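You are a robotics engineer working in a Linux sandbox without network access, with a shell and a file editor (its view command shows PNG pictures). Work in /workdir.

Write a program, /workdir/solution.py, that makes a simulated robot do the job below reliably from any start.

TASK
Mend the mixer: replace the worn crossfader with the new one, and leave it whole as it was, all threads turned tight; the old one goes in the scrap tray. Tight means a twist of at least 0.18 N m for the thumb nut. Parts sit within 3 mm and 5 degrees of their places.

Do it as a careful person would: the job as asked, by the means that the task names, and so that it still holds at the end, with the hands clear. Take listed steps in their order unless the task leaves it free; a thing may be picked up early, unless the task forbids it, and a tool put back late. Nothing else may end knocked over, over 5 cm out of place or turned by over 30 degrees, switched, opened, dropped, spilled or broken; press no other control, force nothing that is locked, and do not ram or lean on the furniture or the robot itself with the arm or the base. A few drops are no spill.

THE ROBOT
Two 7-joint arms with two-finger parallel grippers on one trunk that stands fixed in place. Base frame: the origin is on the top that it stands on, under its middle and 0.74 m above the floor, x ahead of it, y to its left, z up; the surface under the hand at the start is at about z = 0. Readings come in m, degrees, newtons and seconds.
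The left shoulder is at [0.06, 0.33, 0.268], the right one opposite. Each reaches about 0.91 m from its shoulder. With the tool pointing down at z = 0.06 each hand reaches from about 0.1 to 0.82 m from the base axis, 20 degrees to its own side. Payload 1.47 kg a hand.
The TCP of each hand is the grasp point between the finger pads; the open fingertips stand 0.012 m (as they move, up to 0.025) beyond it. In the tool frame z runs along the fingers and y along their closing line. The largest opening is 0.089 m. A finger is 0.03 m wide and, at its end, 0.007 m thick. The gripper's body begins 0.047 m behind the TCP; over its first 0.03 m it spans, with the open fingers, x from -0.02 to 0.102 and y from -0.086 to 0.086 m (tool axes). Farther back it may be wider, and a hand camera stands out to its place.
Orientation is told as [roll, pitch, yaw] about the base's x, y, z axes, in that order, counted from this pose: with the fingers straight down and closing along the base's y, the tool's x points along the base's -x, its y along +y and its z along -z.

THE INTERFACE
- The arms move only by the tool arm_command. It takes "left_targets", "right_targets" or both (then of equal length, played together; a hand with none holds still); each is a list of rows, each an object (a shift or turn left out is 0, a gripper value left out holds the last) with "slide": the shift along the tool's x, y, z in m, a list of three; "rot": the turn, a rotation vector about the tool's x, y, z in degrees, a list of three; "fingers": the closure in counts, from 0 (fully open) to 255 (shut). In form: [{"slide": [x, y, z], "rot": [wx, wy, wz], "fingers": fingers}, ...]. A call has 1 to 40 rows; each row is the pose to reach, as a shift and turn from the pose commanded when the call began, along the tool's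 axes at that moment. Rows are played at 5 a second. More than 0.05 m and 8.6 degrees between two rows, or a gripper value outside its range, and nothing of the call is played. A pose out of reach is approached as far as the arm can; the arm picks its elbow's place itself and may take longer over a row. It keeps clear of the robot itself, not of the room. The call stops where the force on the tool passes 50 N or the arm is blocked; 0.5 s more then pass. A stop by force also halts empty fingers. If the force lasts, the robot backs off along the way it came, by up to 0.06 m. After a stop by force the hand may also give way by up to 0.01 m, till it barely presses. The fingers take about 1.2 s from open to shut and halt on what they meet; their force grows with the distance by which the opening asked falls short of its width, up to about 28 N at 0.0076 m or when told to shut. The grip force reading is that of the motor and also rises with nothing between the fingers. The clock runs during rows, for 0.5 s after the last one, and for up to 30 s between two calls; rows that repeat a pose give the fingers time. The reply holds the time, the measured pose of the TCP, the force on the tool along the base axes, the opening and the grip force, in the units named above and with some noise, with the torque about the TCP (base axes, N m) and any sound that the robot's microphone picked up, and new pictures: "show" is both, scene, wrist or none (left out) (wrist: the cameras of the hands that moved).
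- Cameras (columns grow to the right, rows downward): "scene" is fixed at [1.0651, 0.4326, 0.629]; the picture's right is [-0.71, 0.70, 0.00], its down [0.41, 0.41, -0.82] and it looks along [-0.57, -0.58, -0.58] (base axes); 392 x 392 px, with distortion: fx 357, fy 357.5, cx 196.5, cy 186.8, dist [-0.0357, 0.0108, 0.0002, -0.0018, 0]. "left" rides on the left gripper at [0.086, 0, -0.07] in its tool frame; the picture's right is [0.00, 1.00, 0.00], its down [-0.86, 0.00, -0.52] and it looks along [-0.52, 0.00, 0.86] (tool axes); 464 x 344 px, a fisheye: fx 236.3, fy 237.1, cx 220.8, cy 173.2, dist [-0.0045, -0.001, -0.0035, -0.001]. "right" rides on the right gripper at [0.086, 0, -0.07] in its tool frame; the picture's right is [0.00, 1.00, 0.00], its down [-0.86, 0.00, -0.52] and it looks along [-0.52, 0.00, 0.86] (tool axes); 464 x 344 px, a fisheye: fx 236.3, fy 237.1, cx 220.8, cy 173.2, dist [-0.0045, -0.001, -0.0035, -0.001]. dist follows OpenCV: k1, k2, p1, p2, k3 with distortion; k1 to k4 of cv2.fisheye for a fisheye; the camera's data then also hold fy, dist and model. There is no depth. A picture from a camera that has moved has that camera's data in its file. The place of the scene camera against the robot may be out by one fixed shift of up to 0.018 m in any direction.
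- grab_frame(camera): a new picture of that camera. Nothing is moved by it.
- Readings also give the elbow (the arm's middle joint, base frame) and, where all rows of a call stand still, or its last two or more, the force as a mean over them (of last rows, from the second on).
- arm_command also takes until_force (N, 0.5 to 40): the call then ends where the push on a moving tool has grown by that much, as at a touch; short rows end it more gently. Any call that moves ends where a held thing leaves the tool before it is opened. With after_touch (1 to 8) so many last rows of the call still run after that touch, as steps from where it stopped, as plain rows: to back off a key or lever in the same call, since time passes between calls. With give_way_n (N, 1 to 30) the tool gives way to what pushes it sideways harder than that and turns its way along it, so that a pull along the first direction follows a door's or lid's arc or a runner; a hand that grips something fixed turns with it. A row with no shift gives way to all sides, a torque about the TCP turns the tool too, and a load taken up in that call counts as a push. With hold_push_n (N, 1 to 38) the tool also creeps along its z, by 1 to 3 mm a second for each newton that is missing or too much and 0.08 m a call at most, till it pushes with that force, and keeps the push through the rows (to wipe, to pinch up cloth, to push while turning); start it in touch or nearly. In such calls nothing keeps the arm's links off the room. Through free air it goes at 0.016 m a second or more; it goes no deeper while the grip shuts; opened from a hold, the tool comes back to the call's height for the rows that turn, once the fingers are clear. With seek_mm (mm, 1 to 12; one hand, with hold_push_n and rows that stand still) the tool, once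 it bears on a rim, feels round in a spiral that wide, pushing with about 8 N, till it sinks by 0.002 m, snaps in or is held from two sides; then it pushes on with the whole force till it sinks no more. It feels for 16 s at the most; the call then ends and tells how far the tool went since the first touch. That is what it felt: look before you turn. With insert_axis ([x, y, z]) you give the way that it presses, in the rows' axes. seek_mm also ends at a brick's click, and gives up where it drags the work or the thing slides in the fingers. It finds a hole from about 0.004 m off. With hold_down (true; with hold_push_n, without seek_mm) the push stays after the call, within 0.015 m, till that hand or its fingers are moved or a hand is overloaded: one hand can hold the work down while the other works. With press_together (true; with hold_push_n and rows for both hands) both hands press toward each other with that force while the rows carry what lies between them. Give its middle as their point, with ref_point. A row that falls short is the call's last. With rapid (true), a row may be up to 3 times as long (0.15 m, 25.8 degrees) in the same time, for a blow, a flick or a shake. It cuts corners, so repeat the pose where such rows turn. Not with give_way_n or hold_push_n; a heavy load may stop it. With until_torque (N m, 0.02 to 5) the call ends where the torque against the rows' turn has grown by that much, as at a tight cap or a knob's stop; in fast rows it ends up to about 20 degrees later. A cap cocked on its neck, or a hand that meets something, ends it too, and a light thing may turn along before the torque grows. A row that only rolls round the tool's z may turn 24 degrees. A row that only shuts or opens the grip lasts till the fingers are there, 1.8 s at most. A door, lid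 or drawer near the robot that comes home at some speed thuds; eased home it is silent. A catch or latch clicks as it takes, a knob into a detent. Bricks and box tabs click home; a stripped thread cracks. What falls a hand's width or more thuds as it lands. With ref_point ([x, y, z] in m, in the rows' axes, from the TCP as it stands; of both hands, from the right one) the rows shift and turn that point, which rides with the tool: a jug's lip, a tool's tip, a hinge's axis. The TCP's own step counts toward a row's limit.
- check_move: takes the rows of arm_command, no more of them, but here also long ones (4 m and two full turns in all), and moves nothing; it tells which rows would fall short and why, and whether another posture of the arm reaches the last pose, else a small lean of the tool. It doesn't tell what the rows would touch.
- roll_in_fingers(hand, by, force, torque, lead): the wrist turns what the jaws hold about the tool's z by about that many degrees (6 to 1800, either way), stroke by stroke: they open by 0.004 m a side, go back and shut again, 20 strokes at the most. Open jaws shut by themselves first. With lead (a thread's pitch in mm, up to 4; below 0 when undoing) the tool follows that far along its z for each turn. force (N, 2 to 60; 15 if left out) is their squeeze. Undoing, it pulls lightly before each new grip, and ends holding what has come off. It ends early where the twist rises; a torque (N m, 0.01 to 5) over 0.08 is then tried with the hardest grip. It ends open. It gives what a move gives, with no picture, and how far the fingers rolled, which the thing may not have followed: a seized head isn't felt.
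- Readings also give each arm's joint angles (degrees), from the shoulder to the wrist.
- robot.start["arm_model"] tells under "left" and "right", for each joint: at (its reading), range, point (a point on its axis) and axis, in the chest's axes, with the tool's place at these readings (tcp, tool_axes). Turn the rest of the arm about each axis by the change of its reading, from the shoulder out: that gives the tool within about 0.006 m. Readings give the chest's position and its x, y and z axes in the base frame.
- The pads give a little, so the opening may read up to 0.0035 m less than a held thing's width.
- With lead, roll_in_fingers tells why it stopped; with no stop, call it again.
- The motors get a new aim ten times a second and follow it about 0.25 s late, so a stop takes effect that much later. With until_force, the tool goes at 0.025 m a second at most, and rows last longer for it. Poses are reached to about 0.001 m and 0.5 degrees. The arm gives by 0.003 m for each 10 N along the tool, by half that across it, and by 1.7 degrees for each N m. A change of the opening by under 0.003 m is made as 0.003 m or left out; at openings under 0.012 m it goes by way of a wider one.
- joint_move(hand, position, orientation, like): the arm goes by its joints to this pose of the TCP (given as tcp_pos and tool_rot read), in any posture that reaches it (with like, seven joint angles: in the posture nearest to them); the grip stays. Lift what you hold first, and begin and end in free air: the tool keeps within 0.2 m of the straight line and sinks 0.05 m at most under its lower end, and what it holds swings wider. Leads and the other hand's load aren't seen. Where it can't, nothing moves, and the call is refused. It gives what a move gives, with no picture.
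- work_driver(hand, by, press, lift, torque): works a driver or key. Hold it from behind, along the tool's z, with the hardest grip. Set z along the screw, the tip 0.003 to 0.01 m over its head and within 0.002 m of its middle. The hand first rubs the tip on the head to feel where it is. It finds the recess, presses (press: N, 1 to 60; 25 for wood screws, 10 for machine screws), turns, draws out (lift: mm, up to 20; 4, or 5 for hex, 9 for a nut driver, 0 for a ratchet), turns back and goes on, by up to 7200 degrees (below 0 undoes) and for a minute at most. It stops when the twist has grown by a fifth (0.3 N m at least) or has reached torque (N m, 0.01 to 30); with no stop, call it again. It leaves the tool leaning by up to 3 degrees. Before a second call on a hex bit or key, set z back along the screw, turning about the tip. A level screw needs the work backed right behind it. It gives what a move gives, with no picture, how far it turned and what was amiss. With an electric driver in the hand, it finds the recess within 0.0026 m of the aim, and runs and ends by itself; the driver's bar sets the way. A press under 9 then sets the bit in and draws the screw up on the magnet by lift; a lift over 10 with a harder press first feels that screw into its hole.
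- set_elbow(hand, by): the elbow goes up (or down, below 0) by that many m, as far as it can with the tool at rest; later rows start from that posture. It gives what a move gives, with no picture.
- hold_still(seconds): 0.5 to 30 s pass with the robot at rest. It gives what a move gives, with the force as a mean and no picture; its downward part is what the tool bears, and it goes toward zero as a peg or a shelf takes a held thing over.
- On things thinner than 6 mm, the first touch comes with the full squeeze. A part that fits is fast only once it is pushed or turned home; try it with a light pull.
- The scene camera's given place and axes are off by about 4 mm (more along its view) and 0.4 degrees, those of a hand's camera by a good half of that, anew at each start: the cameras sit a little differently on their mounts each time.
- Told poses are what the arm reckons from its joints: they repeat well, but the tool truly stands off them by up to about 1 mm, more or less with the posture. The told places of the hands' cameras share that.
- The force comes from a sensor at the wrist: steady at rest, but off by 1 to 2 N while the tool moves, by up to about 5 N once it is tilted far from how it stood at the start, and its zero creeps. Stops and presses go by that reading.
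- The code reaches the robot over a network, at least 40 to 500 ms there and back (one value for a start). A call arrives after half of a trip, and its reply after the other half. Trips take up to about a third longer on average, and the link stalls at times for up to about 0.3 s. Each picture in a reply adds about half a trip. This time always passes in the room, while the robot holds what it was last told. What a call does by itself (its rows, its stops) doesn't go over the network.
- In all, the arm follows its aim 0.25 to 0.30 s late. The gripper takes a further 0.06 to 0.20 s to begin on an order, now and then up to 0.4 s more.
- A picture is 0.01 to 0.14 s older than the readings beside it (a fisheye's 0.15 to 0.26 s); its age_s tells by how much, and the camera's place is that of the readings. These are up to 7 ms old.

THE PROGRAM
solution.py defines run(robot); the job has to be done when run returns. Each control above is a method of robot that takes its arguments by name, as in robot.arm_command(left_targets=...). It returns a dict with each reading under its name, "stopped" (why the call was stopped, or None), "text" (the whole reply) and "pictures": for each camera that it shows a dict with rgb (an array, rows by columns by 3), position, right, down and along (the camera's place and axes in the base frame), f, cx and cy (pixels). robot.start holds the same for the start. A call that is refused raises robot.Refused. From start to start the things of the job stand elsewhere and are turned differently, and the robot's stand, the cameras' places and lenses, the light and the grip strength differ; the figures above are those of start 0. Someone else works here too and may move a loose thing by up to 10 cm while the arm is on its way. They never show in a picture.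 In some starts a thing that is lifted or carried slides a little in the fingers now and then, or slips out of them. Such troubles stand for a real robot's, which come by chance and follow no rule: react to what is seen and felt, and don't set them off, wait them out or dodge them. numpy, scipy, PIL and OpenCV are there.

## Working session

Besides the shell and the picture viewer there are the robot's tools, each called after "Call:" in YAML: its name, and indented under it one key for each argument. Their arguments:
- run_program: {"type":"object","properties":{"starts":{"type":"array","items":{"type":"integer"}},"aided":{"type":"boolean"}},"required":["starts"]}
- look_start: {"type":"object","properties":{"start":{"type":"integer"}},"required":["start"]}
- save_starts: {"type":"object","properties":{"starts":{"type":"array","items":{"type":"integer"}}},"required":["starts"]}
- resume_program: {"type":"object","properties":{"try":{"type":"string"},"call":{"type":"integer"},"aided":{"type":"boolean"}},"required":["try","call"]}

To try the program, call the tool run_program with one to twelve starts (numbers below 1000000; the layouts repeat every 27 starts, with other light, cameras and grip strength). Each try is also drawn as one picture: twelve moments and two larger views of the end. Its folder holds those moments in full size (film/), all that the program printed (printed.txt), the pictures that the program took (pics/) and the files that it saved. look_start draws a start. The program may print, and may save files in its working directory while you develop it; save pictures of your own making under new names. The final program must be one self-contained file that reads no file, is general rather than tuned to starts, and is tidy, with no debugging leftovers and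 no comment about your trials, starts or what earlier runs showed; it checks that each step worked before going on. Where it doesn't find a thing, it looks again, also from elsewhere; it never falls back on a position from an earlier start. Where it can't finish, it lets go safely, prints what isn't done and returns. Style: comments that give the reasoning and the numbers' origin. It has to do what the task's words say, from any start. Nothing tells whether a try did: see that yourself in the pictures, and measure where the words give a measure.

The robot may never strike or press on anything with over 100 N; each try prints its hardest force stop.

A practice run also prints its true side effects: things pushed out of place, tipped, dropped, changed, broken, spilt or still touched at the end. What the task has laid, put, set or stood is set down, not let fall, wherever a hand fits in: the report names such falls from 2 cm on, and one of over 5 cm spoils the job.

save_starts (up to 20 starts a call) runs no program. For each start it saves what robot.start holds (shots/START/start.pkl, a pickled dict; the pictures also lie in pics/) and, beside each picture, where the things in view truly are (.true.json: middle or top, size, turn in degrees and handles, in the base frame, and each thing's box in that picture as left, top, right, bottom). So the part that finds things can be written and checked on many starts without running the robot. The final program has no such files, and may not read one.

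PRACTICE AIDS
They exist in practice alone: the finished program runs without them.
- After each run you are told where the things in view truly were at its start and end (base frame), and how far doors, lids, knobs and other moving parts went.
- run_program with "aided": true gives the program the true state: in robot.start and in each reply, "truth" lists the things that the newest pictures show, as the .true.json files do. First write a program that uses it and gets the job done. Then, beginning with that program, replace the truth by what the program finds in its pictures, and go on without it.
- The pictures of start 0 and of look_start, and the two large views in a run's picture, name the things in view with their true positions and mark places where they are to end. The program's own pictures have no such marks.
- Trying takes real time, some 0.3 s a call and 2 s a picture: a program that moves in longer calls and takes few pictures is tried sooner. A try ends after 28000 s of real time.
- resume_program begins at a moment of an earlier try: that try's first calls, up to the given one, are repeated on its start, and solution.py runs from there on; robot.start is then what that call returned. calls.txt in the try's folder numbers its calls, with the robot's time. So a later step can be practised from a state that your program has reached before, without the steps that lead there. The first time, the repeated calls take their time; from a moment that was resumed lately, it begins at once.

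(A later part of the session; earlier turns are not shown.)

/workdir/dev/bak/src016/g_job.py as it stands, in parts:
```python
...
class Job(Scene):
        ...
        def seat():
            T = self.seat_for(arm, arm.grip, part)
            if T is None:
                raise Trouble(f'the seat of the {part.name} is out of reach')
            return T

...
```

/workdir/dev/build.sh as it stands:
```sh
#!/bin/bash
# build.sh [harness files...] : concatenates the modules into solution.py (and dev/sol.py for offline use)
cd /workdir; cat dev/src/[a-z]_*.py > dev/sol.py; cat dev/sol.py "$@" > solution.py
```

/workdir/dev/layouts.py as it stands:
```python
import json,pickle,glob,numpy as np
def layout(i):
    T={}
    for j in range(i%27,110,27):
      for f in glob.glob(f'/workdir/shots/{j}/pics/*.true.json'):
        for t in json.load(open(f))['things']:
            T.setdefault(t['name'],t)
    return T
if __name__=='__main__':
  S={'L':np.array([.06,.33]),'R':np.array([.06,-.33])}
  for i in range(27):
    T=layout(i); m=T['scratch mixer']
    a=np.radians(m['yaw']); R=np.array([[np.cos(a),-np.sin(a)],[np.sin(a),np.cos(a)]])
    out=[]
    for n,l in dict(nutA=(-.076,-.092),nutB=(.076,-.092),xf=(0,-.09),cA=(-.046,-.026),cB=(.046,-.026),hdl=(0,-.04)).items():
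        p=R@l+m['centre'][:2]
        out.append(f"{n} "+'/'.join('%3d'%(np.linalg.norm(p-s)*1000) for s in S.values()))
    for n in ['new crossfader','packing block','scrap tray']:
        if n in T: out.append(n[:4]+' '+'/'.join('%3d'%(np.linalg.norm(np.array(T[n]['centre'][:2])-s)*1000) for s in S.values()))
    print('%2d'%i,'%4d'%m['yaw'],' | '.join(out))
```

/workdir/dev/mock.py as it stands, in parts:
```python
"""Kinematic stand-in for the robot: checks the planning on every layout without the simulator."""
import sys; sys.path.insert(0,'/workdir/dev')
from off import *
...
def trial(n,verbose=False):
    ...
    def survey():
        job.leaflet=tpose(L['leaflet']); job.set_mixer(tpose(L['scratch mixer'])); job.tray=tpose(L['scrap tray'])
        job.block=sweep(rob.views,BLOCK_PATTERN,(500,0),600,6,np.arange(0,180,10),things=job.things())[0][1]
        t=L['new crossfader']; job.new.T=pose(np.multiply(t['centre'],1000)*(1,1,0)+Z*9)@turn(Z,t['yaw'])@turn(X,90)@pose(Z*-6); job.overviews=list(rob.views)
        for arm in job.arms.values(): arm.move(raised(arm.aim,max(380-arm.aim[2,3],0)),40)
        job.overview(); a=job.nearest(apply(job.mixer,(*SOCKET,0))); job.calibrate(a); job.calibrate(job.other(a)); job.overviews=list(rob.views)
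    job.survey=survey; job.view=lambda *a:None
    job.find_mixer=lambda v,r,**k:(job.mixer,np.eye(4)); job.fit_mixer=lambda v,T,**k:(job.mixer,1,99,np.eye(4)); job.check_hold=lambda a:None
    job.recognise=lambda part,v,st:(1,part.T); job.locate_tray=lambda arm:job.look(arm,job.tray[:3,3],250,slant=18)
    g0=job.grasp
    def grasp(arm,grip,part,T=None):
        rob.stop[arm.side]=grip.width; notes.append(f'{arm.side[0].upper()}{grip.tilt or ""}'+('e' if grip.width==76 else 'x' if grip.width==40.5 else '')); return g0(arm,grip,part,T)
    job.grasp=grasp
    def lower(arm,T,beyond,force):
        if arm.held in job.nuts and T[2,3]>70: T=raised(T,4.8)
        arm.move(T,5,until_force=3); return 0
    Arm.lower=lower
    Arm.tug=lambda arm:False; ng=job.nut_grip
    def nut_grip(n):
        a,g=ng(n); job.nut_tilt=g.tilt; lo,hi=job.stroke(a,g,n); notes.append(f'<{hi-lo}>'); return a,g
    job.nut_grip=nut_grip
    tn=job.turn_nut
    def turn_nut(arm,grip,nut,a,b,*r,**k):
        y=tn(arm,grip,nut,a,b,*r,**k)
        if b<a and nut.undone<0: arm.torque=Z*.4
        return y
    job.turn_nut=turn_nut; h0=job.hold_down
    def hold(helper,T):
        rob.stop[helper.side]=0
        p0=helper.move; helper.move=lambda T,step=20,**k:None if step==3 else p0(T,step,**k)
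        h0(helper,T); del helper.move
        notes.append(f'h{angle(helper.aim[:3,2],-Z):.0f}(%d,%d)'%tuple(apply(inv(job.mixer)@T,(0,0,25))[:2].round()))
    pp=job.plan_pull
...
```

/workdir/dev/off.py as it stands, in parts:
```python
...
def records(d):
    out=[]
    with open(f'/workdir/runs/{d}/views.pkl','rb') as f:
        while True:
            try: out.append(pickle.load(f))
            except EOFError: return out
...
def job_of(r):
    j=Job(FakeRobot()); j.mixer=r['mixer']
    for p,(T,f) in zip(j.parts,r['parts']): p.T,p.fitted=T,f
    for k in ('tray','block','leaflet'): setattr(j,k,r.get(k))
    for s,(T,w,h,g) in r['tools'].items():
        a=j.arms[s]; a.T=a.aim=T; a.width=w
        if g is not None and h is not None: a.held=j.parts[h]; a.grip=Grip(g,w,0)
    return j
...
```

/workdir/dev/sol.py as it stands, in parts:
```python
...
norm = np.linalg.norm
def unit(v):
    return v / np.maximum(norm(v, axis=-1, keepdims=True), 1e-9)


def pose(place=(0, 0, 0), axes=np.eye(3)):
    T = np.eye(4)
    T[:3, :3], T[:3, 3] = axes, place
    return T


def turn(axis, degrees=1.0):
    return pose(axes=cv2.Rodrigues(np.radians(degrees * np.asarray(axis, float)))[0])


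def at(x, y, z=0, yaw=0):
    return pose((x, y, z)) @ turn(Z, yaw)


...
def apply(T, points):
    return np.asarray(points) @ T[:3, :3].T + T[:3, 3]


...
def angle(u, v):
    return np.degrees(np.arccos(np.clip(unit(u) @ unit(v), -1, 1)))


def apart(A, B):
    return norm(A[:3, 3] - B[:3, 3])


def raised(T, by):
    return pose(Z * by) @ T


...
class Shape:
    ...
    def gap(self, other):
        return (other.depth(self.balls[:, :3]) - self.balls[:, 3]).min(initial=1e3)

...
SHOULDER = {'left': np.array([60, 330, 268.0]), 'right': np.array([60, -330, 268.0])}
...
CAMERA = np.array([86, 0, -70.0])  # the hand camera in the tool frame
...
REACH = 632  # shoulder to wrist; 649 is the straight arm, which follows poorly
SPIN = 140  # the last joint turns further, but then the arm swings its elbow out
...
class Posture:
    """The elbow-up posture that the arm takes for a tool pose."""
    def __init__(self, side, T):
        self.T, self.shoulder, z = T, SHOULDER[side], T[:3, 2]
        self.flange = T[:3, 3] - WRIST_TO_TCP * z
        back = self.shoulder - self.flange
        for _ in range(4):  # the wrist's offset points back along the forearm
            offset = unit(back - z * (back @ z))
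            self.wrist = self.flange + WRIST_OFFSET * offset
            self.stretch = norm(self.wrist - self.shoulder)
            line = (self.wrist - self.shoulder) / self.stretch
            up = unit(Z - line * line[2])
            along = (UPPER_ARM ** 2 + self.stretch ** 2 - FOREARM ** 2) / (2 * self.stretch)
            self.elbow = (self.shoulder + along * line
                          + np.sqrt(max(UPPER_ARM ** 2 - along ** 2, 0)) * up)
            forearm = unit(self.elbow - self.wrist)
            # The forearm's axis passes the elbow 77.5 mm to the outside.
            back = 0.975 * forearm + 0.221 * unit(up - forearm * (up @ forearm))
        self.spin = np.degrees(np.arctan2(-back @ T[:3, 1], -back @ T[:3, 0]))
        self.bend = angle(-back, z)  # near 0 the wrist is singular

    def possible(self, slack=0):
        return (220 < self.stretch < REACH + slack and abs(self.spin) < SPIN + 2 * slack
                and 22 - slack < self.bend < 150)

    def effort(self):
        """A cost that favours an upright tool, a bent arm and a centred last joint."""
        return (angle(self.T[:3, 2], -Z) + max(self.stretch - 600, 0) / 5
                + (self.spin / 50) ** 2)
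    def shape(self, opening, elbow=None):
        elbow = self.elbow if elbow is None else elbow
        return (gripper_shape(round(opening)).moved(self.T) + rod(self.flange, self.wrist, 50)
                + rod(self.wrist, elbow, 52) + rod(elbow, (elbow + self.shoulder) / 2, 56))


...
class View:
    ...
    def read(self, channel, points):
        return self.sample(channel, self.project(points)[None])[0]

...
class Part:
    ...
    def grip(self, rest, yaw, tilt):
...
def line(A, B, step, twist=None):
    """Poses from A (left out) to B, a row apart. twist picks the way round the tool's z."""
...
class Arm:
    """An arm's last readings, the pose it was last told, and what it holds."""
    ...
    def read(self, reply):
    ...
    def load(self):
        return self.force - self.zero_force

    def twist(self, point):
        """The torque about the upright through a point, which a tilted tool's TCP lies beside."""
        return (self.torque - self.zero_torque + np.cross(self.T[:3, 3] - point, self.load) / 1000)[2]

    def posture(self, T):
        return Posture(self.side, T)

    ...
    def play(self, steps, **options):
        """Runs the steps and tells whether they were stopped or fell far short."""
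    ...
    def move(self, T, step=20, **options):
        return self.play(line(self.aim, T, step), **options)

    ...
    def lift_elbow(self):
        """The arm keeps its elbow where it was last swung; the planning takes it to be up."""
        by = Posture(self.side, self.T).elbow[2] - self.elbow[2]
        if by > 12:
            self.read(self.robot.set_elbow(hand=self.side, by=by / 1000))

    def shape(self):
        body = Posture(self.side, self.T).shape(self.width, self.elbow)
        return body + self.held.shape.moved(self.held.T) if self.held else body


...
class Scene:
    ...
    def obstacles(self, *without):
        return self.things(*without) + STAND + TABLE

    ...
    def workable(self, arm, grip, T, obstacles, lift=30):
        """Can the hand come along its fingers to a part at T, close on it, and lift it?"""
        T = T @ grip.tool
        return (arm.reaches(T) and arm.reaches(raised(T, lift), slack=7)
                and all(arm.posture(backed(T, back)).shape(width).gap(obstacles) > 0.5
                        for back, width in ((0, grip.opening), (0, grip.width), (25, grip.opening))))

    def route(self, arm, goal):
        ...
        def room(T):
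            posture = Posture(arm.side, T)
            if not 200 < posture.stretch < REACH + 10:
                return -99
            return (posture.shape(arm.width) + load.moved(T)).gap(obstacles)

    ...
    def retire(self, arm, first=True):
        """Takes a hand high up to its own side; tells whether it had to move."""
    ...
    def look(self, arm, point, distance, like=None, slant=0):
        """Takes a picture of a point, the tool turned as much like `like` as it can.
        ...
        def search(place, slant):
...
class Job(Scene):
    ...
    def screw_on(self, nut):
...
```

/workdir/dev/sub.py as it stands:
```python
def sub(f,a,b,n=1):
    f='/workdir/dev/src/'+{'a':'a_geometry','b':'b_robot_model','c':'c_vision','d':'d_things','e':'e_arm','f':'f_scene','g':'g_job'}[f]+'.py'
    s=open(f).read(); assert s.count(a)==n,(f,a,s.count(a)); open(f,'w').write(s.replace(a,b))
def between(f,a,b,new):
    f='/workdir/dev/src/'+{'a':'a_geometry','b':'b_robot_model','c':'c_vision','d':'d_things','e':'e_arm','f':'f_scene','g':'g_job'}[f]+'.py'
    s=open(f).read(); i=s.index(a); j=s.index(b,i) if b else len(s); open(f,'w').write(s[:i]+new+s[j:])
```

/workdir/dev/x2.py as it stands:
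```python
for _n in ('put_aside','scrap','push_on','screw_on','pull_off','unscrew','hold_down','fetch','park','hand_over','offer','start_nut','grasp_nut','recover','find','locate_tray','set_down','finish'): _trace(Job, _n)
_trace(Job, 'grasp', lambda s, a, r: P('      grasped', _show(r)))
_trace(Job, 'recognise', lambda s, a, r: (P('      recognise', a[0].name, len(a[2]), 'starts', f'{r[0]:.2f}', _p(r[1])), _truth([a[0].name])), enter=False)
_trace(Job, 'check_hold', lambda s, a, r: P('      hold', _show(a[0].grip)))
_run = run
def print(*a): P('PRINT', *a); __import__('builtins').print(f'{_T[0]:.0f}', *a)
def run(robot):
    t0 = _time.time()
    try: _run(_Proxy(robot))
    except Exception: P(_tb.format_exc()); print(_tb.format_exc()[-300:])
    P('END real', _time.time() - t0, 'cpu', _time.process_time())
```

```bash
cd /workdir && cat > v/c2.py <<'EOF'
import sys,re; sys.path.insert(0,'dev')
from off import *
C=pickle.load(open('runs/018_start52/checks.pkl','rb'))
rows=[]
for side,T,n,o in C:
    os_='left' if side=='right' else 'right'; S=SHOULDER[os_]
    p=Posture(side,T)
    m=re.search(r'row ([\d, ]+) \(row (\d+).*?short by ([\d.]+) m',o['text'])
    d=[norm((q-S)[:2]) for q in (p.flange,p.wrist,apply(T,CAMERA),T[:3,3])]
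    ax=unit(np.array([-130,0,700.])); pd=[norm(q-ax*(q@ax)) for q in (p.flange,p.wrist,apply(T,CAMERA),(p.wrist+p.elbow)/2)]
    rows.append((min(d[0],d[1],d[2]+20),*d,min(pd),side[0],T[:3,3].round(),round(angle(T[:3,2],-Z)),m and (m[1],n,m[3])))
rows.sort(key=lambda r:r[0])
for i,r in enumerate(rows):
    if i<62 or r[-1]: print('%.0f fl %.0f wr %.0f cam %.0f tcp %.0f pole %.0f'%r[:6],*r[6:])
EOF
python3 v/c2.py
```

```text
121 fl 227 wr 248 cam 101 tcp 181 pole 237 l [ 116. -158.  100.] 32 ('8, 9, 10', 10, '0.039')
125 fl 125 wr 166 cam 244 tcp 250 pole 206 l [ 237. -153.  140.] 32 None
135 fl 135 wr 159 cam 221 tcp 135 pole 222 r [191. 295. 140.] 0 ('9, 10', 10, '0.035')
137 fl 268 wr 296 cam 117 tcp 194 pole 128 r [196. 192. 140.] 50 ('11, 12, 13', 13, '0.069')
141 fl 141 wr 212 cam 165 tcp 165 pole 191 l [ 196. -236.  100.] 16 ('10', 10, '0.039')
142 fl 142 wr 166 cam 324 tcp 365 pole 220 r [383. 161. 140.] 65 ('12, 13', 13, '0.01')
143 fl 143 wr 180 cam 268 tcp 306 pole 107 l [122. -30. 100.] 50 ('12, 13', 13, '0.051')
145 fl 145 wr 168 cam 241 tcp 227 pole 223 r [ 92. 105. 100.] 50 ('10, 11, 12, 13', 13, '0.046')
146 fl 146 wr 153 cam 265 tcp 201 pole 241 l [ 254. -280.  140.] 16 None
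147 fl 241 wr 254 cam 127 tcp 206 pole 259 r [158. 149. 100.] 32 ('9, 10', 10, '0.119')
154 fl 210 wr 229 cam 134 tcp 210 pole 247 r [253. 247.  28.] 0 None
156 fl 220 wr 230 cam 136 tcp 218 pole 258 r [235. 200.  28.] 16 None
156 fl 156 wr 229 cam 171 tcp 209 pole 165 r [ 42. 121. 140.] 16 ('10, 11, 12, 13', 13, '0.023')
157 fl 215 wr 290 cam 137 tcp 215 pole 151 r [ 88. 116. 100.] 0 ('11, 12, 13', 13, '0.068')
162 fl 162 wr 214 cam 286 tcp 357 pole 186 r [348. 119. 100.] 65 ('11, 12', 12, '0.077')
164 fl 164 wr 187 cam 268 tcp 231 pole 243 l [ 281. -264.  100.] 16 None
165 fl 185 wr 259 cam 145 tcp 185 pole 175 l [  95. -149.  140.] 0 ('10, 11, 12, 13', 13, '0.01')
167 fl 230 wr 278 cam 147 tcp 230 pole 233 r [208. 155. 140.] 0 None
168 fl 192 wr 246 cam 148 tcp 192 pole 214 l [ 181. -181.  140.] 0 ('12, 13', 13, '0.041')
171 fl 171 wr 226 cam 172 tcp 194 pole 131 r [151. 159.  28.] 32 ('10, 11, 12', 12, '0.084')
172 fl 172 wr 217 cam 256 tcp 172 pole 217 r [193. 220. 140.] 0 ('9, 10', 10, '0.047')
174 fl 174 wr 246 cam 209 tcp 153 pole 134 r [108. 185. 100.] 16 ('12', 12, '0.018')
176 fl 182 wr 239 cam 156 tcp 182 pole 207 l [ 168. -184.  140.] 0 ('10, 11', 11, '0.02')
178 fl 178 wr 191 cam 260 tcp 239 pole 243 r [212. 146. 100.] 32 None
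180 fl 211 wr 238 cam 160 tcp 211 pole 239 r [242. 224.  28.] 0 None
180 fl 278 wr 319 cam 160 tcp 231 pole 242 r [228. 171. 140.] 16 None
180 fl 212 wr 250 cam 160 tcp 225 pole 219 r [168. 132.  28.] 16 None
182 fl 237 wr 238 cam 162 tcp 248 pole 283 r [235. 154. 140.] 32 None
184 fl 236 wr 250 cam 164 tcp 236 pole 265 l [ 278. -239.  100.] 0 None
185 fl 185 wr 238 cam 269 tcp 325 pole 129 r [172.  25. 100.] 50 ('11, 12', 12, '0.08')
189 fl 254 wr 281 cam 169 tcp 254 pole 254 l [ 268. -184.   28.] 0 None
192 fl 192 wr 257 cam 252 tcp 320 pole 145 r [ 87.  11. 140.] 32 None
193 fl 193 wr 268 cam 271 tcp 193 pole 162 r [ 85. 138. 140.] 0 ('12, 13', 13, '0.079')
194 fl 194 wr 260 cam 249 tcp 194 pole 202 l [ 145. -155.  140.] 0 None
195 fl 277 wr 312 cam 175 tcp 248 pole 253 l [ 266. -192.  140.] 16 None
195 fl 206 wr 271 cam 175 tcp 274 pole 200 r [177.  83.  28.] 16 None
197 fl 197 wr 257 cam 245 tcp 327 pole 198 r [161.  19. 140.] 32 None
198 fl 347 wr 349 cam 178 tcp 216 pole 222 l [  91. -116.  100.] 50 None
204 fl 204 wr 265 cam 350 tcp 333 pole 219 r [273.  75. 100.] 32 None
205 fl 205 wr 273 cam 279 tcp 312 pole 240 l [ 326. -167.  100.] 32 None
206 fl 272 wr 321 cam 186 tcp 272 pole 244 r [219. 110. 100.] 0 None
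206 fl 206 wr 223 cam 254 tcp 273 pole 266 r [324. 263.  28.] 16 None
206 fl 206 wr 282 cam 260 tcp 206 pole 82 r [ 66. 124. 100.] 0 ('11, 12, 13', 13, '0.115')
209 fl 221 wr 240 cam 189 tcp 221 pole 251 l [ 261. -237.   28.] 0 None
212 fl 360 wr 348 cam 192 tcp 153 pole 273 r [114. 187. 100.] 65 ('8, 9, 10', 10, '0.056')
215 fl 254 wr 327 cam 195 tcp 296 pole 199 r [255. 107. 100.] 32 None
215 fl 215 wr 229 cam 301 tcp 215 pole 258 l [ 263. -258.  100.] 0 None
216 fl 279 wr 309 cam 196 tcp 279 pole 264 r [273. 150. 100.] 0 None
216 fl 216 wr 270 cam 301 tcp 216 pole 211 l [ 190. -158.   28.] 0 None
217 fl 217 wr 244 cam 240 tcp 285 pole 132 r [ 93.  47. 100.] 50 None
217 fl 217 wr 258 cam 252 tcp 217 pole 232 r [221. 185. 100.] 0 None
218 fl 283 wr 282 cam 198 tcp 287 pole 298 r [309. 187.  28.] 16 None
219 fl 219 wr 268 cam 295 tcp 219 pole 228 l [ 202. -163.  140.] 0 None
220 fl 220 wr 232 cam 295 tcp 220 pole 262 r [269. 260. 100.] 0 None
221 fl 336 wr 321 cam 201 tcp 227 pole 303 l [ 246. -199.   28.] 32 None
222 fl 292 wr 313 cam 202 tcp 289 pole 278 r [328. 220. 140.] 16 None
223 fl 330 wr 337 cam 203 tcp 254 pole 146 l [ 255. -168.  140.] 65 None
224 fl 224 wr 247 cam 322 tcp 299 pole 220 l [ 85. -32. 140.] 65 None
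225 fl 225 wr 301 cam 274 tcp 225 pole 135 r [ 71. 105. 100.] 0 None
226 fl 291 wr 287 cam 206 tcp 291 pole 306 l [ 341. -254.  100.] 0 None
228 fl 361 wr 329 cam 208 tcp 143 pole 118 l [  98. -193.  100.] 65 ('5, 6, 7, 8, 9, 10, 11, 12', 12, '0.038')
228 fl 228 wr 270 cam 291 tcp 220 pole 240 r [259. 237. 140.] 16 None
288 fl 297 wr 303 cam 268 tcp 166 pole 94 r [145. 187. 140.] 50 ('10, 11, 12', 12, '0.011')
```

```bash
cd /workdir && cat > /tmp/e3.py <<'EOF'
import sys; sys.path.insert(0,'/workdir/dev')
from sub import *
sub('b','''        self.bend = angle(-back, z)  # near 0 the wrist is singular

    def possible(self, slack=0):
        return (220 < self.stretch < REACH + slack and abs(self.spin) < SPIN + 2 * slack
                and 22 - slack < self.bend < 150)
''','''        self.bend = angle(-back, z)  # near 0 the wrist is singular
        # By check_move, the robot keeps these parts of a hand this far from the other shoulder.
        keep = (self.flange, 200), (apply(T, CAMERA), 180), (T[:3, 3], 215)
        self.room = min(np.hypot(x - self.shoulder[0], y + self.shoulder[1]) - far for (x, y, _), far in keep)

    def possible(self, slack=0):
        return (220 < self.stretch < REACH + slack and abs(self.spin) < SPIN + 2 * slack
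                and 22 - slack < self.bend < 150 and self.room > -slack)
''')
sub('f','''            if not 200 < posture.stretch < REACH + 10:''','''            if not 200 < posture.stretch < REACH + 10 or posture.room < -15:''')
EOF
python3 /tmp/e3.py; dev/build.sh
python3 - <<'EOF'
s=open('/workdir/dev/mock.py').read()
s=s.replace("job.locate_tray=lambda arm:job.look(arm,job.tray[:3,3],250,slant=18)","job.locate_tray=lambda arm:job.look(arm,job.tray[:3,3],250)")
s=s.replace("Arm.tug=lambda arm:False;","Arm.tug=lambda arm:state['on']; Arm.bear=lambda arm,f:None; Arm.seek=lambda arm,f:setattr(arm,'heard','snap'); state={'on':False}; so=job.screw_on\n    def screw_on(n): state['on']=True; so(n)\n    job.screw_on=screw_on;")
s=s.replace("if b<a and nut.undone<0: arm.torque=Z*.4","if b<a and nut.undone<0: arm.torque=Z*.4\n        else: arm.torque=Z*0")
s=s.replace("""        p0=helper.move; helper.move=lambda T,step=20,**k:None if step==3 else p0(T,step,**k)
        h0(helper,T); del helper.move
""","        h0(helper,T)\n")
open('/workdir/dev/mock.py','w').write(s)
EOF
time OMP_NUM_THREADS=1 timeout 570 python3 dev/mock.py 2>&1 | sort -n | cut -c1-260
```

```text
                                                          ~~~~^^^^^^
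                                                          ~~~~^^^^^^
                                                          ~~~~^^^^^^
                                                          ~~~~^^^^^^
                                                          ~~~~^^^^^^
                                                          ~~~~^^^^^^
                                                          ~~~~^^^^^^
                                                          ~~~~^^^^^^
                                                          ~~~~^^^^^^
                                                          ~~~~^^^^^^
                                                          ~~~~^^^^^^
                                                          ~~~~^^^^^^
                                                          ~~~~^^^^^^
                                                          ~~~~^^^^^^
                                                          ~~~~^^^^^^
                                                          ~~~~^^^^^^
                                                          ~~~~^^^^^^
                                                          ~~~~^^^^^^
                                                          ~~~~^^^^^^
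                                                          ~~~~^^^^^^
                                                          ~~~~^^^^^^
                                                          ~~~~^^^^^^
                                                          ~~~~^^^^^^
                                                          ~~~~^^^^^^
                                                          ~~~~^^^^^^
                                       ~~^^^
                                       ~~^^^
                                       ~~^^^
                                       ~~^^^
                                       ~~^^^
                                       ~~^^^
                                       ~~^^^
                                       ~~^^^
                                       ~~^^^
                                       ~~^^^
                                       ~~^^^
                                       ~~^^^
                                       ~~^^^
                                       ~~^^^
                                       ~~^^^
                                       ~~^^^
                                       ~~^^^
                                       ~~^^^
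                                       ~~^^^
                                       ~~^^^
                                       ~~^^^
                                       ~~^^^
                                       ~~^^^
                                       ~~^^^
                                       ~~^^^
             ~~~~~~^~~~~~~~~~~~~~~~~~~~~~~~~~~~~~~~~~~~~~~~~~~~~~~~~~~~
             ~~~~~~^~~~~~~~~~~~~~~~~~~~~~~~~~~~~~~~~~~~~~~~~~~~~~~~~~~~
             ~~~~~~^~~~~~~~~~~~~~~~~~~~~~~~~~~~~~~~~~~~~~~~~~~~~~~~~~~~
             ~~~~~~^~~~~~~~~~~~~~~~~~~~~~~~~~~~~~~~~~~~~~~~~~~~~~~~~~~~
             ~~~~~~^~~~~~~~~~~~~~~~~~~~~~~~~~~~~~~~~~~~~~~~~~~~~~~~~~~~
             ~~~~~~^~~~~~~~~~~~~~~~~~~~~~~~~~~~~~~~~~~~~~~~~~~~~~~~~~~~
             ~~~~~~^~~~~~~~~~~~~~~~~~~~~~~~~~~~~~~~~~~~~~~~~~~~~~~~~~~~
             ~~~~~~^~~~~~~~~~~~~~~~~~~~~~~~~~~~~~~~~~~~~~~~~~~~~~~~~~~~
             ~~~~~~^~~~~~~~~~~~~~~~~~~~~~~~~~~~~~~~~~~~~~~~~~~~~~~~~~~~
             ~~~~~~^~~~~~~~~~~~~~~~~~~~~~~~~~~~~~~~~~~~~~~~~~~~~~~~~~~~
             ~~~~~~^~~~~~~~~~~~~~~~~~~~~~~~~~~~~~~~~~~~~~~~~~~~~~~~~~~~
             ~~~~~~^~~~~~~~~~~~~~~~~~~~~~~~~~~~~~~~~~~~~~~~~~~~~~~~~~~~
             ~~~~~~^~~~~~~~~~~~~~~~~~~~~~~~~~~~~~~~~~~~~~~~~~~~~~~~~~~~
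             ~~~~~~^~~~~~~~~~~~~~~~~~~~~~~~~~~~~~~~~~~~~~~~~~~~~~~~~~~~
             ~~~~~~^~~~~~~~~~~~~~~~~~~~~~~~~~~~~~~~~~~~~~~~~~~~~~~~~~~~
             ~~~~~~^~~~~~~~~~~~~~~~~~~~~~~~~~~~~~~~~~~~~~~~~~~~~~~~~~~~
             ~~~~~~^~~~~~~~~~~~~~~~~~~~~~~~~~~~~~~~~~~~~~~~~~~~~~~~~~~~
             ~~~~~~^~~~~~~~~~~~~~~~~~~~~~~~~~~~~~~~~~~~~~~~~~~~~~~~~~~~
             ~~~~~~^~~~~~~~~~~~~~~~~~~~~~~~~~~~~~~~~~~~~~~~~~~~~~~~~~~~
             ~~~~~~^~~~~~~~~~~~~~~~~~~~~~~~~~~~~~~~~~~~~~~~~~~~~~~~~~~~
             ~~~~~~^~~~~~~~~~~~~~~~~~~~~~~~~~~~~~~~~~~~~~~~~~~~~~~~~~~~
             ~~~~~~^~~~~~~~~~~~~~~~~~~~~~~~~~~~~~~~~~~~~~~~~~~~~~~~~~~~
             ~~~~~~^~~~~~~~~~~~~~~~~~~~~~~~~~~~~~~~~~~~~~~~~~~~~~~~~~~~
             ~~~~~~^~~~~~~~~~~~~~~~~~~~~~~~~~~~~~~~~~~~~~~~~~~~~~~~~~~~
             ~~~~~~^~~~~~~~~~~~~~~~~~~~~~~~~~~~~~~~~~~~~~~~~~~~~~~~~~~~
    def screw_on(n): state['on']=True; so(n)
    def screw_on(n): state['on']=True; so(n)
    def screw_on(n): state['on']=True; so(n)
    def screw_on(n): state['on']=True; so(n)
    def screw_on(n): state['on']=True; so(n)
    def screw_on(n): state['on']=True; so(n)
    def screw_on(n): state['on']=True; so(n)
    def screw_on(n): state['on']=True; so(n)
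    def screw_on(n): state['on']=True; so(n)
    def screw_on(n): state['on']=True; so(n)
    def screw_on(n): state['on']=True; so(n)
    def screw_on(n): state['on']=True; so(n)
    def screw_on(n): state['on']=True; so(n)
    def screw_on(n): state['on']=True; so(n)
    def screw_on(n): state['on']=True; so(n)
    def screw_on(n): state['on']=True; so(n)
    def screw_on(n): state['on']=True; so(n)
    def screw_on(n): state['on']=True; so(n)
    def screw_on(n): state['on']=True; so(n)
    def screw_on(n): state['on']=True; so(n)
    def screw_on(n): state['on']=True; so(n)
    def screw_on(n): state['on']=True; so(n)
    def screw_on(n): state['on']=True; so(n)
    def screw_on(n): state['on']=True; so(n)
    def screw_on(n): state['on']=True; so(n)
    for name,step,part in job.steps(): notes.append('|'); step(part)
    for name,step,part in job.steps(): notes.append('|'); step(part)
    for name,step,part in job.steps(): notes.append('|'); step(part)
    for name,step,part in job.steps(): notes.append('|'); step(part)
    for name,step,part in job.steps(): notes.append('|'); step(part)
    for name,step,part in job.steps(): notes.append('|'); step(part)
    for name,step,part in job.steps(): notes.append('|'); step(part)
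    for name,step,part in job.steps(): notes.append('|'); step(part)
    for name,step,part in job.steps(): notes.append('|'); step(part)
    for name,step,part in job.steps(): notes.append('|'); step(part)
    for name,step,part in job.steps(): notes.append('|'); step(part)
    for name,step,part in job.steps(): notes.append('|'); step(part)
    for name,step,part in job.steps(): notes.append('|'); step(part)
    for name,step,part in job.steps(): notes.append('|'); step(part)
    for name,step,part in job.steps(): notes.append('|'); step(part)
    for name,step,part in job.steps(): notes.append('|'); step(part)
    for name,step,part in job.steps(): notes.append('|'); step(part)
    for name,step,part in job.steps(): notes.append('|'); step(part)
    for name,step,part in job.steps(): notes.append('|'); step(part)
    for name,step,part in job.steps(): notes.append('|'); step(part)
    for name,step,part in job.steps(): notes.append('|'); step(part)
    for name,step,part in job.steps(): notes.append('|'); step(part)
    for name,step,part in job.steps(): notes.append('|'); step(part)
    for name,step,part in job.steps(): notes.append('|'); step(part)
    for name,step,part in job.steps(): notes.append('|'); step(part)
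    twists = [0.1] * (yaw > low or abs(arm.twist(nut.T[:3, 3])) > 0.06)
    twists = [0.1] * (yaw > low or abs(arm.twist(nut.T[:3, 3])) > 0.06)
    twists = [0.1] * (yaw > low or abs(arm.twist(nut.T[:3, 3])) > 0.06)
    twists = [0.1] * (yaw > low or abs(arm.twist(nut.T[:3, 3])) > 0.06)
    twists = [0.1] * (yaw > low or abs(arm.twist(nut.T[:3, 3])) > 0.06)
    twists = [0.1] * (yaw > low or abs(arm.twist(nut.T[:3, 3])) > 0.06)
    twists = [0.1] * (yaw > low or abs(arm.twist(nut.T[:3, 3])) > 0.06)
    twists = [0.1] * (yaw > low or abs(arm.twist(nut.T[:3, 3])) > 0.06)
    twists = [0.1] * (yaw > low or abs(arm.twist(nut.T[:3, 3])) > 0.06)
    twists = [0.1] * (yaw > low or abs(arm.twist(nut.T[:3, 3])) > 0.06)
    twists = [0.1] * (yaw > low or abs(arm.twist(nut.T[:3, 3])) > 0.06)
    twists = [0.1] * (yaw > low or abs(arm.twist(nut.T[:3, 3])) > 0.06)
    twists = [0.1] * (yaw > low or abs(arm.twist(nut.T[:3, 3])) > 0.06)
    twists = [0.1] * (yaw > low or abs(arm.twist(nut.T[:3, 3])) > 0.06)
    twists = [0.1] * (yaw > low or abs(arm.twist(nut.T[:3, 3])) > 0.06)
    twists = [0.1] * (yaw > low or abs(arm.twist(nut.T[:3, 3])) > 0.06)
    twists = [0.1] * (yaw > low or abs(arm.twist(nut.T[:3, 3])) > 0.06)
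    twists = [0.1] * (yaw > low or abs(arm.twist(nut.T[:3, 3])) > 0.06)
    twists = [0.1] * (yaw > low or abs(arm.twist(nut.T[:3, 3])) > 0.06)
    twists = [0.1] * (yaw > low or abs(arm.twist(nut.T[:3, 3])) > 0.06)
    twists = [0.1] * (yaw > low or abs(arm.twist(nut.T[:3, 3])) > 0.06)
    twists = [0.1] * (yaw > low or abs(arm.twist(nut.T[:3, 3])) > 0.06)
    twists = [0.1] * (yaw > low or abs(arm.twist(nut.T[:3, 3])) > 0.06)
    twists = [0.1] * (yaw > low or abs(arm.twist(nut.T[:3, 3])) > 0.06)
    twists = [0.1] * (yaw > low or abs(arm.twist(nut.T[:3, 3])) > 0.06)
  File "/workdir/dev/mock.py", line 43, in screw_on
  File "/workdir/dev/mock.py", line 43, in screw_on
  File "/workdir/dev/mock.py", line 43, in screw_on
  File "/workdir/dev/mock.py", line 43, in screw_on
  File "/workdir/dev/mock.py", line 43, in screw_on
  File "/workdir/dev/mock.py", line 43, in screw_on
  File "/workdir/dev/mock.py", line 43, in screw_on
  File "/workdir/dev/mock.py", line 43, in screw_on
  File "/workdir/dev/mock.py", line 43, in screw_on
  File "/workdir/dev/mock.py", line 43, in screw_on
  File "/workdir/dev/mock.py", line 43, in screw_on
  File "/workdir/dev/mock.py", line 43, in screw_on
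  File "/workdir/dev/mock.py", line 43, in screw_on
  File "/workdir/dev/mock.py", line 43, in screw_on
  File "/workdir/dev/mock.py", line 43, in screw_on
  File "/workdir/dev/mock.py", line 43, in screw_on
  File "/workdir/dev/mock.py", line 43, in screw_on
  File "/workdir/dev/mock.py", line 43, in screw_on
  File "/workdir/dev/mock.py", line 43, in screw_on
  File "/workdir/dev/mock.py", line 43, in screw_on
  File "/workdir/dev/mock.py", line 43, in screw_on
  File "/workdir/dev/mock.py", line 43, in screw_on
  File "/workdir/dev/mock.py", line 43, in screw_on
  File "/workdir/dev/mock.py", line 43, in screw_on
  File "/workdir/dev/mock.py", line 43, in screw_on
  File "/workdir/dev/mock.py", line 70, in trial
  File "/workdir/dev/mock.py", line 70, in trial
  File "/workdir/dev/mock.py", line 70, in trial
  File "/workdir/dev/mock.py", line 70, in trial
  File "/workdir/dev/mock.py", line 70, in trial
  File "/workdir/dev/mock.py", line 70, in trial
  File "/workdir/dev/mock.py", line 70, in trial
  File "/workdir/dev/mock.py", line 70, in trial
  File "/workdir/dev/mock.py", line 70, in trial
  File "/workdir/dev/mock.py", line 70, in trial
  File "/workdir/dev/mock.py", line 70, in trial
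  File "/workdir/dev/mock.py", line 70, in trial
  File "/workdir/dev/mock.py", line 70, in trial
  File "/workdir/dev/mock.py", line 70, in trial
  File "/workdir/dev/mock.py", line 70, in trial
  File "/workdir/dev/mock.py", line 70, in trial
  File "/workdir/dev/mock.py", line 70, in trial
  File "/workdir/dev/mock.py", line 70, in trial
  File "/workdir/dev/mock.py", line 70, in trial
  File "/workdir/dev/mock.py", line 70, in trial
  File "/workdir/dev/mock.py", line 70, in trial
  File "/workdir/dev/mock.py", line 70, in trial
  File "/workdir/dev/mock.py", line 70, in trial
  File "/workdir/dev/mock.py", line 70, in trial
  File "/workdir/dev/mock.py", line 70, in trial
  File "/workdir/dev/sol.py", line 1752, in screw_on
  File "/workdir/dev/sol.py", line 1752, in screw_on
  File "/workdir/dev/sol.py", line 1752, in screw_on
  File "/workdir/dev/sol.py", line 1752, in screw_on
  File "/workdir/dev/sol.py", line 1752, in screw_on
  File "/workdir/dev/sol.py", line 1752, in screw_on
  File "/workdir/dev/sol.py", line 1752, in screw_on
  File "/workdir/dev/sol.py", line 1752, in screw_on
  File "/workdir/dev/sol.py", line 1752, in screw_on
  File "/workdir/dev/sol.py", line 1752, in screw_on
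  File "/workdir/dev/sol.py", line 1752, in screw_on
  File "/workdir/dev/sol.py", line 1752, in screw_on
  File "/workdir/dev/sol.py", line 1752, in screw_on
  File "/workdir/dev/sol.py", line 1752, in screw_on
  File "/workdir/dev/sol.py", line 1752, in screw_on
  File "/workdir/dev/sol.py", line 1752, in screw_on
  File "/workdir/dev/sol.py", line 1752, in screw_on
  File "/workdir/dev/sol.py", line 1752, in screw_on
  File "/workdir/dev/sol.py", line 1752, in screw_on
  File "/workdir/dev/sol.py", line 1752, in screw_on
  File "/workdir/dev/sol.py", line 1752, in screw_on
  File "/workdir/dev/sol.py", line 1752, in screw_on
  File "/workdir/dev/sol.py", line 1752, in screw_on
  File "/workdir/dev/sol.py", line 1752, in screw_on
  File "/workdir/dev/sol.py", line 1752, in screw_on
0 FAIL TypeError can't multiply sequence by non-int of type 'numpy.bool' 551s cpu 28 | h20(0,25) L|h35(0,55) L|h35(0,55) L|<270> L|<270> L|L|h20(0,25) L Re @460,-210,89|Re L @460,-210,89|L|<270> L
Traceback (most recent call last):
Traceback (most recent call last):
Traceback (most recent call last):
Traceback (most recent call last):
Traceback (most recent call last):
Traceback (most recent call last):
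Traceback (most recent call last):
Traceback (most recent call last):
Traceback (most recent call last):
Traceback (most recent call last):
Traceback (most recent call last):
Traceback (most recent call last):
Traceback (most recent call last):
Traceback (most recent call last):
Traceback (most recent call last):
Traceback (most recent call last):
Traceback (most recent call last):
Traceback (most recent call last):
Traceback (most recent call last):
Traceback (most recent call last):
Traceback (most recent call last):
Traceback (most recent call last):
Traceback (most recent call last):
Traceback (most recent call last):
Traceback (most recent call last):
TypeError: can't multiply sequence by non-int of type 'numpy.bool'
TypeError: can't multiply sequence by non-int of type 'numpy.bool'
TypeError: can't multiply sequence by non-int of type 'numpy.bool'
TypeError: can't multiply sequence by non-int of type 'numpy.bool'
TypeError: can't multiply sequence by non-int of type 'numpy.bool'
TypeError: can't multiply sequence by non-int of type 'numpy.bool'
TypeError: can't multiply sequence by non-int of type 'numpy.bool'
TypeError: can't multiply sequence by non-int of type 'numpy.bool'
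TypeError: can't multiply sequence by non-int of type 'numpy.bool'
TypeError: can't multiply sequence by non-int of type 'numpy.bool'
TypeError: can't multiply sequence by non-int of type 'numpy.bool'
TypeError: can't multiply sequence by non-int of type 'numpy.bool'
TypeError: can't multiply sequence by non-int of type 'numpy.bool'
TypeError: can't multiply sequence by non-int of type 'numpy.bool'
TypeError: can't multiply sequence by non-int of type 'numpy.bool'
TypeError: can't multiply sequence by non-int of type 'numpy.bool'
TypeError: can't multiply sequence by non-int of type 'numpy.bool'
TypeError: can't multiply sequence by non-int of type 'numpy.bool'
TypeError: can't multiply sequence by non-int of type 'numpy.bool'
TypeError: can't multiply sequence by non-int of type 'numpy.bool'
TypeError: can't multiply sequence by non-int of type 'numpy.bool'
TypeError: can't multiply sequence by non-int of type 'numpy.bool'
TypeError: can't multiply sequence by non-int of type 'numpy.bool'
TypeError: can't multiply sequence by non-int of type 'numpy.bool'
TypeError: can't multiply sequence by non-int of type 'numpy.bool'
1 FAIL TypeError can't multiply sequence by non-int of type 'numpy.bool' 518s cpu 22 | h20(0,25) L|h35(0,55) L|L|<270> L|<270> L|L|h20(0,25) L|Re L @389,-279,90|L|<270> L
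2 FAIL TypeError can't multiply sequence by non-int of type 'numpy.bool' 505s cpu 19 | h65(-40,-120) L|h35(-28,55) L|L|<270> L|<270> L|L|h20(-85,25) L|Re L @389,-280,89|L|<270> L
3 FAIL TypeError can't multiply sequence by non-int of type 'numpy.bool' 579s cpu 23 | h20(-28,25) L|h35(-28,55) R|h35(85,55) L|<270> R|<270> L|L|h20(-28,25) L|R32x Re L @389,-279,89|L|<270> R
4 FAIL TypeError can't multiply sequence by non-int of type 'numpy.bool' 650s cpu 22 | h20(-28,25) L8|h35(0,55) L8|L|<80> L24|<270> L|L|h20(-28,25) L8 Re @460,-279,89|Re L8 @460,-279,89|L|<80> L24
5 FAIL TypeError can't multiply sequence by non-int of type 'numpy.bool' 549s cpu 25 | h20(28,25) L|h35(28,25) L|h35(85,55) L|<270> L|<270> L|L|h20(28,25) L|R8x R8e L @670,-70,90|L|<270> L
6 FAIL TypeError can't multiply sequence by non-int of type 'numpy.bool' 527s cpu 23 | h20(-28,25) L|h35(-28,55) L|L|<270> R|<270> L|L|h20(-28,25) L|R16e L @459,279,90|L|<270> R
7 FAIL TypeError can't multiply sequence by non-int of type 'numpy.bool' 658s cpu 24 | h20(0,25) L|h35(-85,55) L|h35(0,55) L|<110> L24|<270> L|L|h20(0,25) L Re @459,-210,89|R8e L @459,-280,90|L|<110> L24
8 FAIL TypeError can't multiply sequence by non-int of type 'numpy.bool' 507s cpu 22 | h20(-28,25) L|h35(0,55) L|L|<270> L|<270> L|L|h20(-28,25) L|R16e L @390,-280,89|L|<270> L
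9 FAIL TypeError can't multiply sequence by non-int of type 'numpy.bool' 636s cpu 23 | h20(-28,25) L8|h35(-85,55) L|h20(0,55) L|<120> L16|<270> L|L|h20(-28,25) L8|R8e L8 @529,279,90|L|<120> L16
10 FAIL TypeError can't multiply sequence by non-int of type 'numpy.bool' 634s cpu 32 | h20(28,25) R|R|h35(28,55) R|<270> R|<120> R24|R|h20(28,25) R|R8e Le R @460,280,180|R|<270> R
11 FAIL TypeError can't multiply sequence by non-int of type 'numpy.bool' 519s cpu 26 | h20(-85,25) L|h35(-85,55) L|h35(0,55) L|<270> L|<270> L|L|h20(-85,25) L|R8e L @459,-279,89|L|<270> L
12 FAIL TypeError can't multiply sequence by non-int of type 'numpy.bool' 549s cpu 24 | h20(-28,25) L|h35(-28,55) L|L|<270> R|<270> L|L|h20(-28,25) L|R16x R8e L @529,279,90|L|<270> R
13 FAIL TypeError can't multiply sequence by non-int of type 'numpy.bool' 526s cpu 25 | h35(-28,25) L|h65(-85,-55) L|h35(0,55) L|<270> L|<270> L|L|h20(-85,25) L|R8e L @669,-140,90|L|<270> L
14 FAIL TypeError can't multiply sequence by non-int of type 'numpy.bool' 499s cpu 27 | h20(-28,25) L|h35(0,55) L|L|<270> L|<270> L|L|h20(28,25) L|R8e L @670,0,90|L|<270> L
15 FAIL TypeError can't multiply sequence by non-int of type 'numpy.bool' 560s cpu 26 | h20(-28,25) L|h35(-28,55) L|L|<270> R|<270> L|L|h20(-28,25) L|R16x Re L @390,-280,90|L|<270> R
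16 FAIL TypeError can't multiply sequence by non-int of type 'numpy.bool' 488s cpu 20 | h65(-40,-120) L|L|L|<270> L|<270> L|L|h50(28,25) L|Re L @390,-280,90|L|<270> L
18 FAIL TypeError can't multiply sequence by non-int of type 'numpy.bool' 512s cpu 29 | h20(-28,25) L|h35(-28,55) L|L|<270> L|<270> L|L|h20(-28,25) L|Le R24 @460,279,239|L|<270> L
19 FAIL TypeError can't multiply sequence by non-int of type 'numpy.bool' 704s cpu 24 | h20(0,25) L|h50(-28,25) R|h35(0,55) L|<120> R24|<270> L|R|h20(0,25) L Re @390,-279,90|Re L @390,-279,89|R|<120> R24
20 FAIL TypeError can't multiply sequence by non-int of type 'numpy.bool' 580s cpu 23 | h65(-40,-120) L|L|L|<270> L|<140> L16|L|h50(0,25) L|Le R16 @249,70,319|L|<270> L
21 FAIL TypeError can't multiply sequence by non-int of type 'numpy.bool' 559s cpu 24 | h20(-28,25) L|h50(-28,25) L|L|<270> R|<270> L|L|h20(-85,25) L|R8x Re L @389,-279,90|L|<270> R
22 FAIL TypeError can't multiply sequence by non-int of type 'numpy.bool' 539s cpu 37 | h20(-28,25) L|h35(-28,55) L|L|<270> R|<270> L|L|h20(-28,25) L|R16x Re L @460,-210,89|L|<270> R
23 FAIL TypeError can't multiply sequence by non-int of type 'numpy.bool' 521s cpu 19 | h20(28,25) L|h35(0,55) L|L|<270> L|<270> L|L|h20(28,25) L|R16e L @389,-280,89|L|<270> L
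24 FAIL TypeError can't multiply sequence by non-int of type 'numpy.bool' 602s cpu 18 | h65(-40,-120) L|L|L|<270> L|<130> L24|L|h35(-85,25) L|Rx R8e L @460,280,89|L|<270> L
25 FAIL GiveUp no hand can turn a thumb nut 293s cpu 18 | h35(-28,55) L|h50(-40,-120) R|h65(85,85) L|<270> R |
26 FAIL TypeError can't multiply sequence by non-int of type 'numpy.bool' 487s cpu 24 | h65(-40,-120) L|L|L|<270> L|<270> L|L|h50(28,25) L|R16e L @389,-280,90|L|<270> L
real	5m26.949s
user	10m25.772s
sys	0m1.323s
```

```bash
cd /workdir && python3 - <<'EOF'
import sys; sys.path.insert(0,'/workdir/dev')
from sub import *
sub('g','''                twists = [0.1] * (yaw > low or abs(arm.twist(nut.T[:3, 3])) > 0.06)
''','''                twists = [0.1] if yaw > low or abs(arm.twist(nut.T[:3, 3])) > 0.06 else []
''')
EOF
dev/build.sh; cat > v/c3.py <<'EOF'
import sys; sys.path.insert(0,'dev')
from off import *
R=records('017_start52'); j=job_of(R[-1]); nut=j.nuts[1]; seat=j.mixer@nut.seat; print(seat[:3,3]); ob=j.obstacles(nut)
for arm in j.arms.values():
    for tilt in (-32,-24,-16,-8,0,8,16,24,32,40):
        g=nut.grip(np.eye(4),0,tilt); s=''
        for yaw in range(0,360,10):
            T=seat@turn(Z,yaw)@g.tool; p=arm.posture(T)
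            s+='.' if j.workable(arm,g,seat@turn(Z,yaw),ob,20) else 's' if p.stretch<220 else 'p' if abs(p.spin)>140 else 'b' if p.bend<22 else 'c' if p.shape(g.opening).gap(ob)<.5 else 'r' if p.room<0 else '?'
        print(arm.side[0],'%3d'%tilt,s)
EOF
python3 v/c3.py
```

```text
[ 129.99254901 -169.06294113   82.5       ]
l -32 ppppbbrrrrrrrccccccccrrrrrrrrrrccrbb
l -24 ppppbrrrrrrrrrccccccrrrrrrrrrrrrrrrb
l -16 pppprrrrrrrrrrccccccrrrrrrrrrrrrrrrr
l  -8 ppppprrrrrrrrrrccccrrrrrrrrrrrrrrrrp
l   0 pppppprrrrrrrrrrrrrrrrrrrrrrrrrrrrpp
l   8 ppppppprrrrrrrrrrrrrrrrrrrrrrrrrrppp
l  16 ppppppprrrrrrrrrrrrbbrrrrrrrrrrrrppp
l  24 pppppppprrrrrrrrrbbbbbbrrrrrrrrrpppp
l  32 pppppppprrrrrrrrbbbbbbbbrrrrrrrcpppp
l  40 ppppppppprrrrrrrrbbbbbbrrrrrrrrppppp
r -32 .....ssssssssssssssssssssssss..cc...
r -24 ..sssssssssssssssssssssssssssss.....
r -16 ssssssssssssssssssssssssssssssssssss
r  -8 ssssssssssssssssssssssssssssssssssss
r   0 ssssssssssssssssssssssssssssssssssss
r   8 ssssssssssssssssssssssssssssssssssss
r  16 ssssssssssssssssssssssssssssssssssss
r  24 ssssssssssssspppppppssssssssssssssss
r  32 sssssssssssppppppppppppsssssssssssss
r  40 sssssssssppppppppppppppppsssssssssss
```

```bash
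cd /workdir && cat > dev/x3.py <<'EOF'


def _run(robot):
    job = Job(robot); r = robot._r
    for arm in job.arms.values():
        arm.move(raised(arm.aim, max(380 - arm.aim[2, 3], 0)), 40); arm.lift_elbow()
    for arm in job.arms.values(): job.retire(arm)
    nut = job.nuts[1]; seat = at(130, -169, 82.5)
    for side, tilts in (('right', (-32, -24, -16, -8, 0)), ('left', (0, 16, -16))):
        arm = job.arms[side]
        for tilt in tilts:
            g = nut.grip(np.eye(4), 0, tilt)
            y0 = min(range(0, 360, 5), key=lambda y: abs(arm.posture(seat @ turn(Z, y) @ g.tool).spin - (0 if side == 'right' else 100)))
            pre = pose((120, 0, 100)) @ seat @ turn(Z, y0) @ g.tool
            arm.play(line(arm.aim, pre, 40, arm.last_joint - arm.posture(pre).spin)); arm.lift_elbow()
            arm.move(raised(seat @ turn(Z, y0) @ g.tool, 60), 30)
            T = seat @ turn(Z, y0) @ g.tool
            print(side, tilt, y0, 'off', round(apart(arm.T, raised(T, 60)), 1), 'stretch', round(arm.posture(T).stretch), 'elbow', arm.elbow.round(), arm.posture(arm.T).elbow.round())
            for s in (1, -1):
                o = r.check_move(**{side + '_targets': arm.rows([seat @ turn(Z, y0 + s * a) @ g.tool for a in range(0, 141, 10)])})
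                print('   ', s, o['text'][:170])
            arm.move(pre, 30)
        job.retire(arm)
EOF
dev/build.sh dev/harness.py dev/x2.py dev/x3.py
```

```text
(no output)
```

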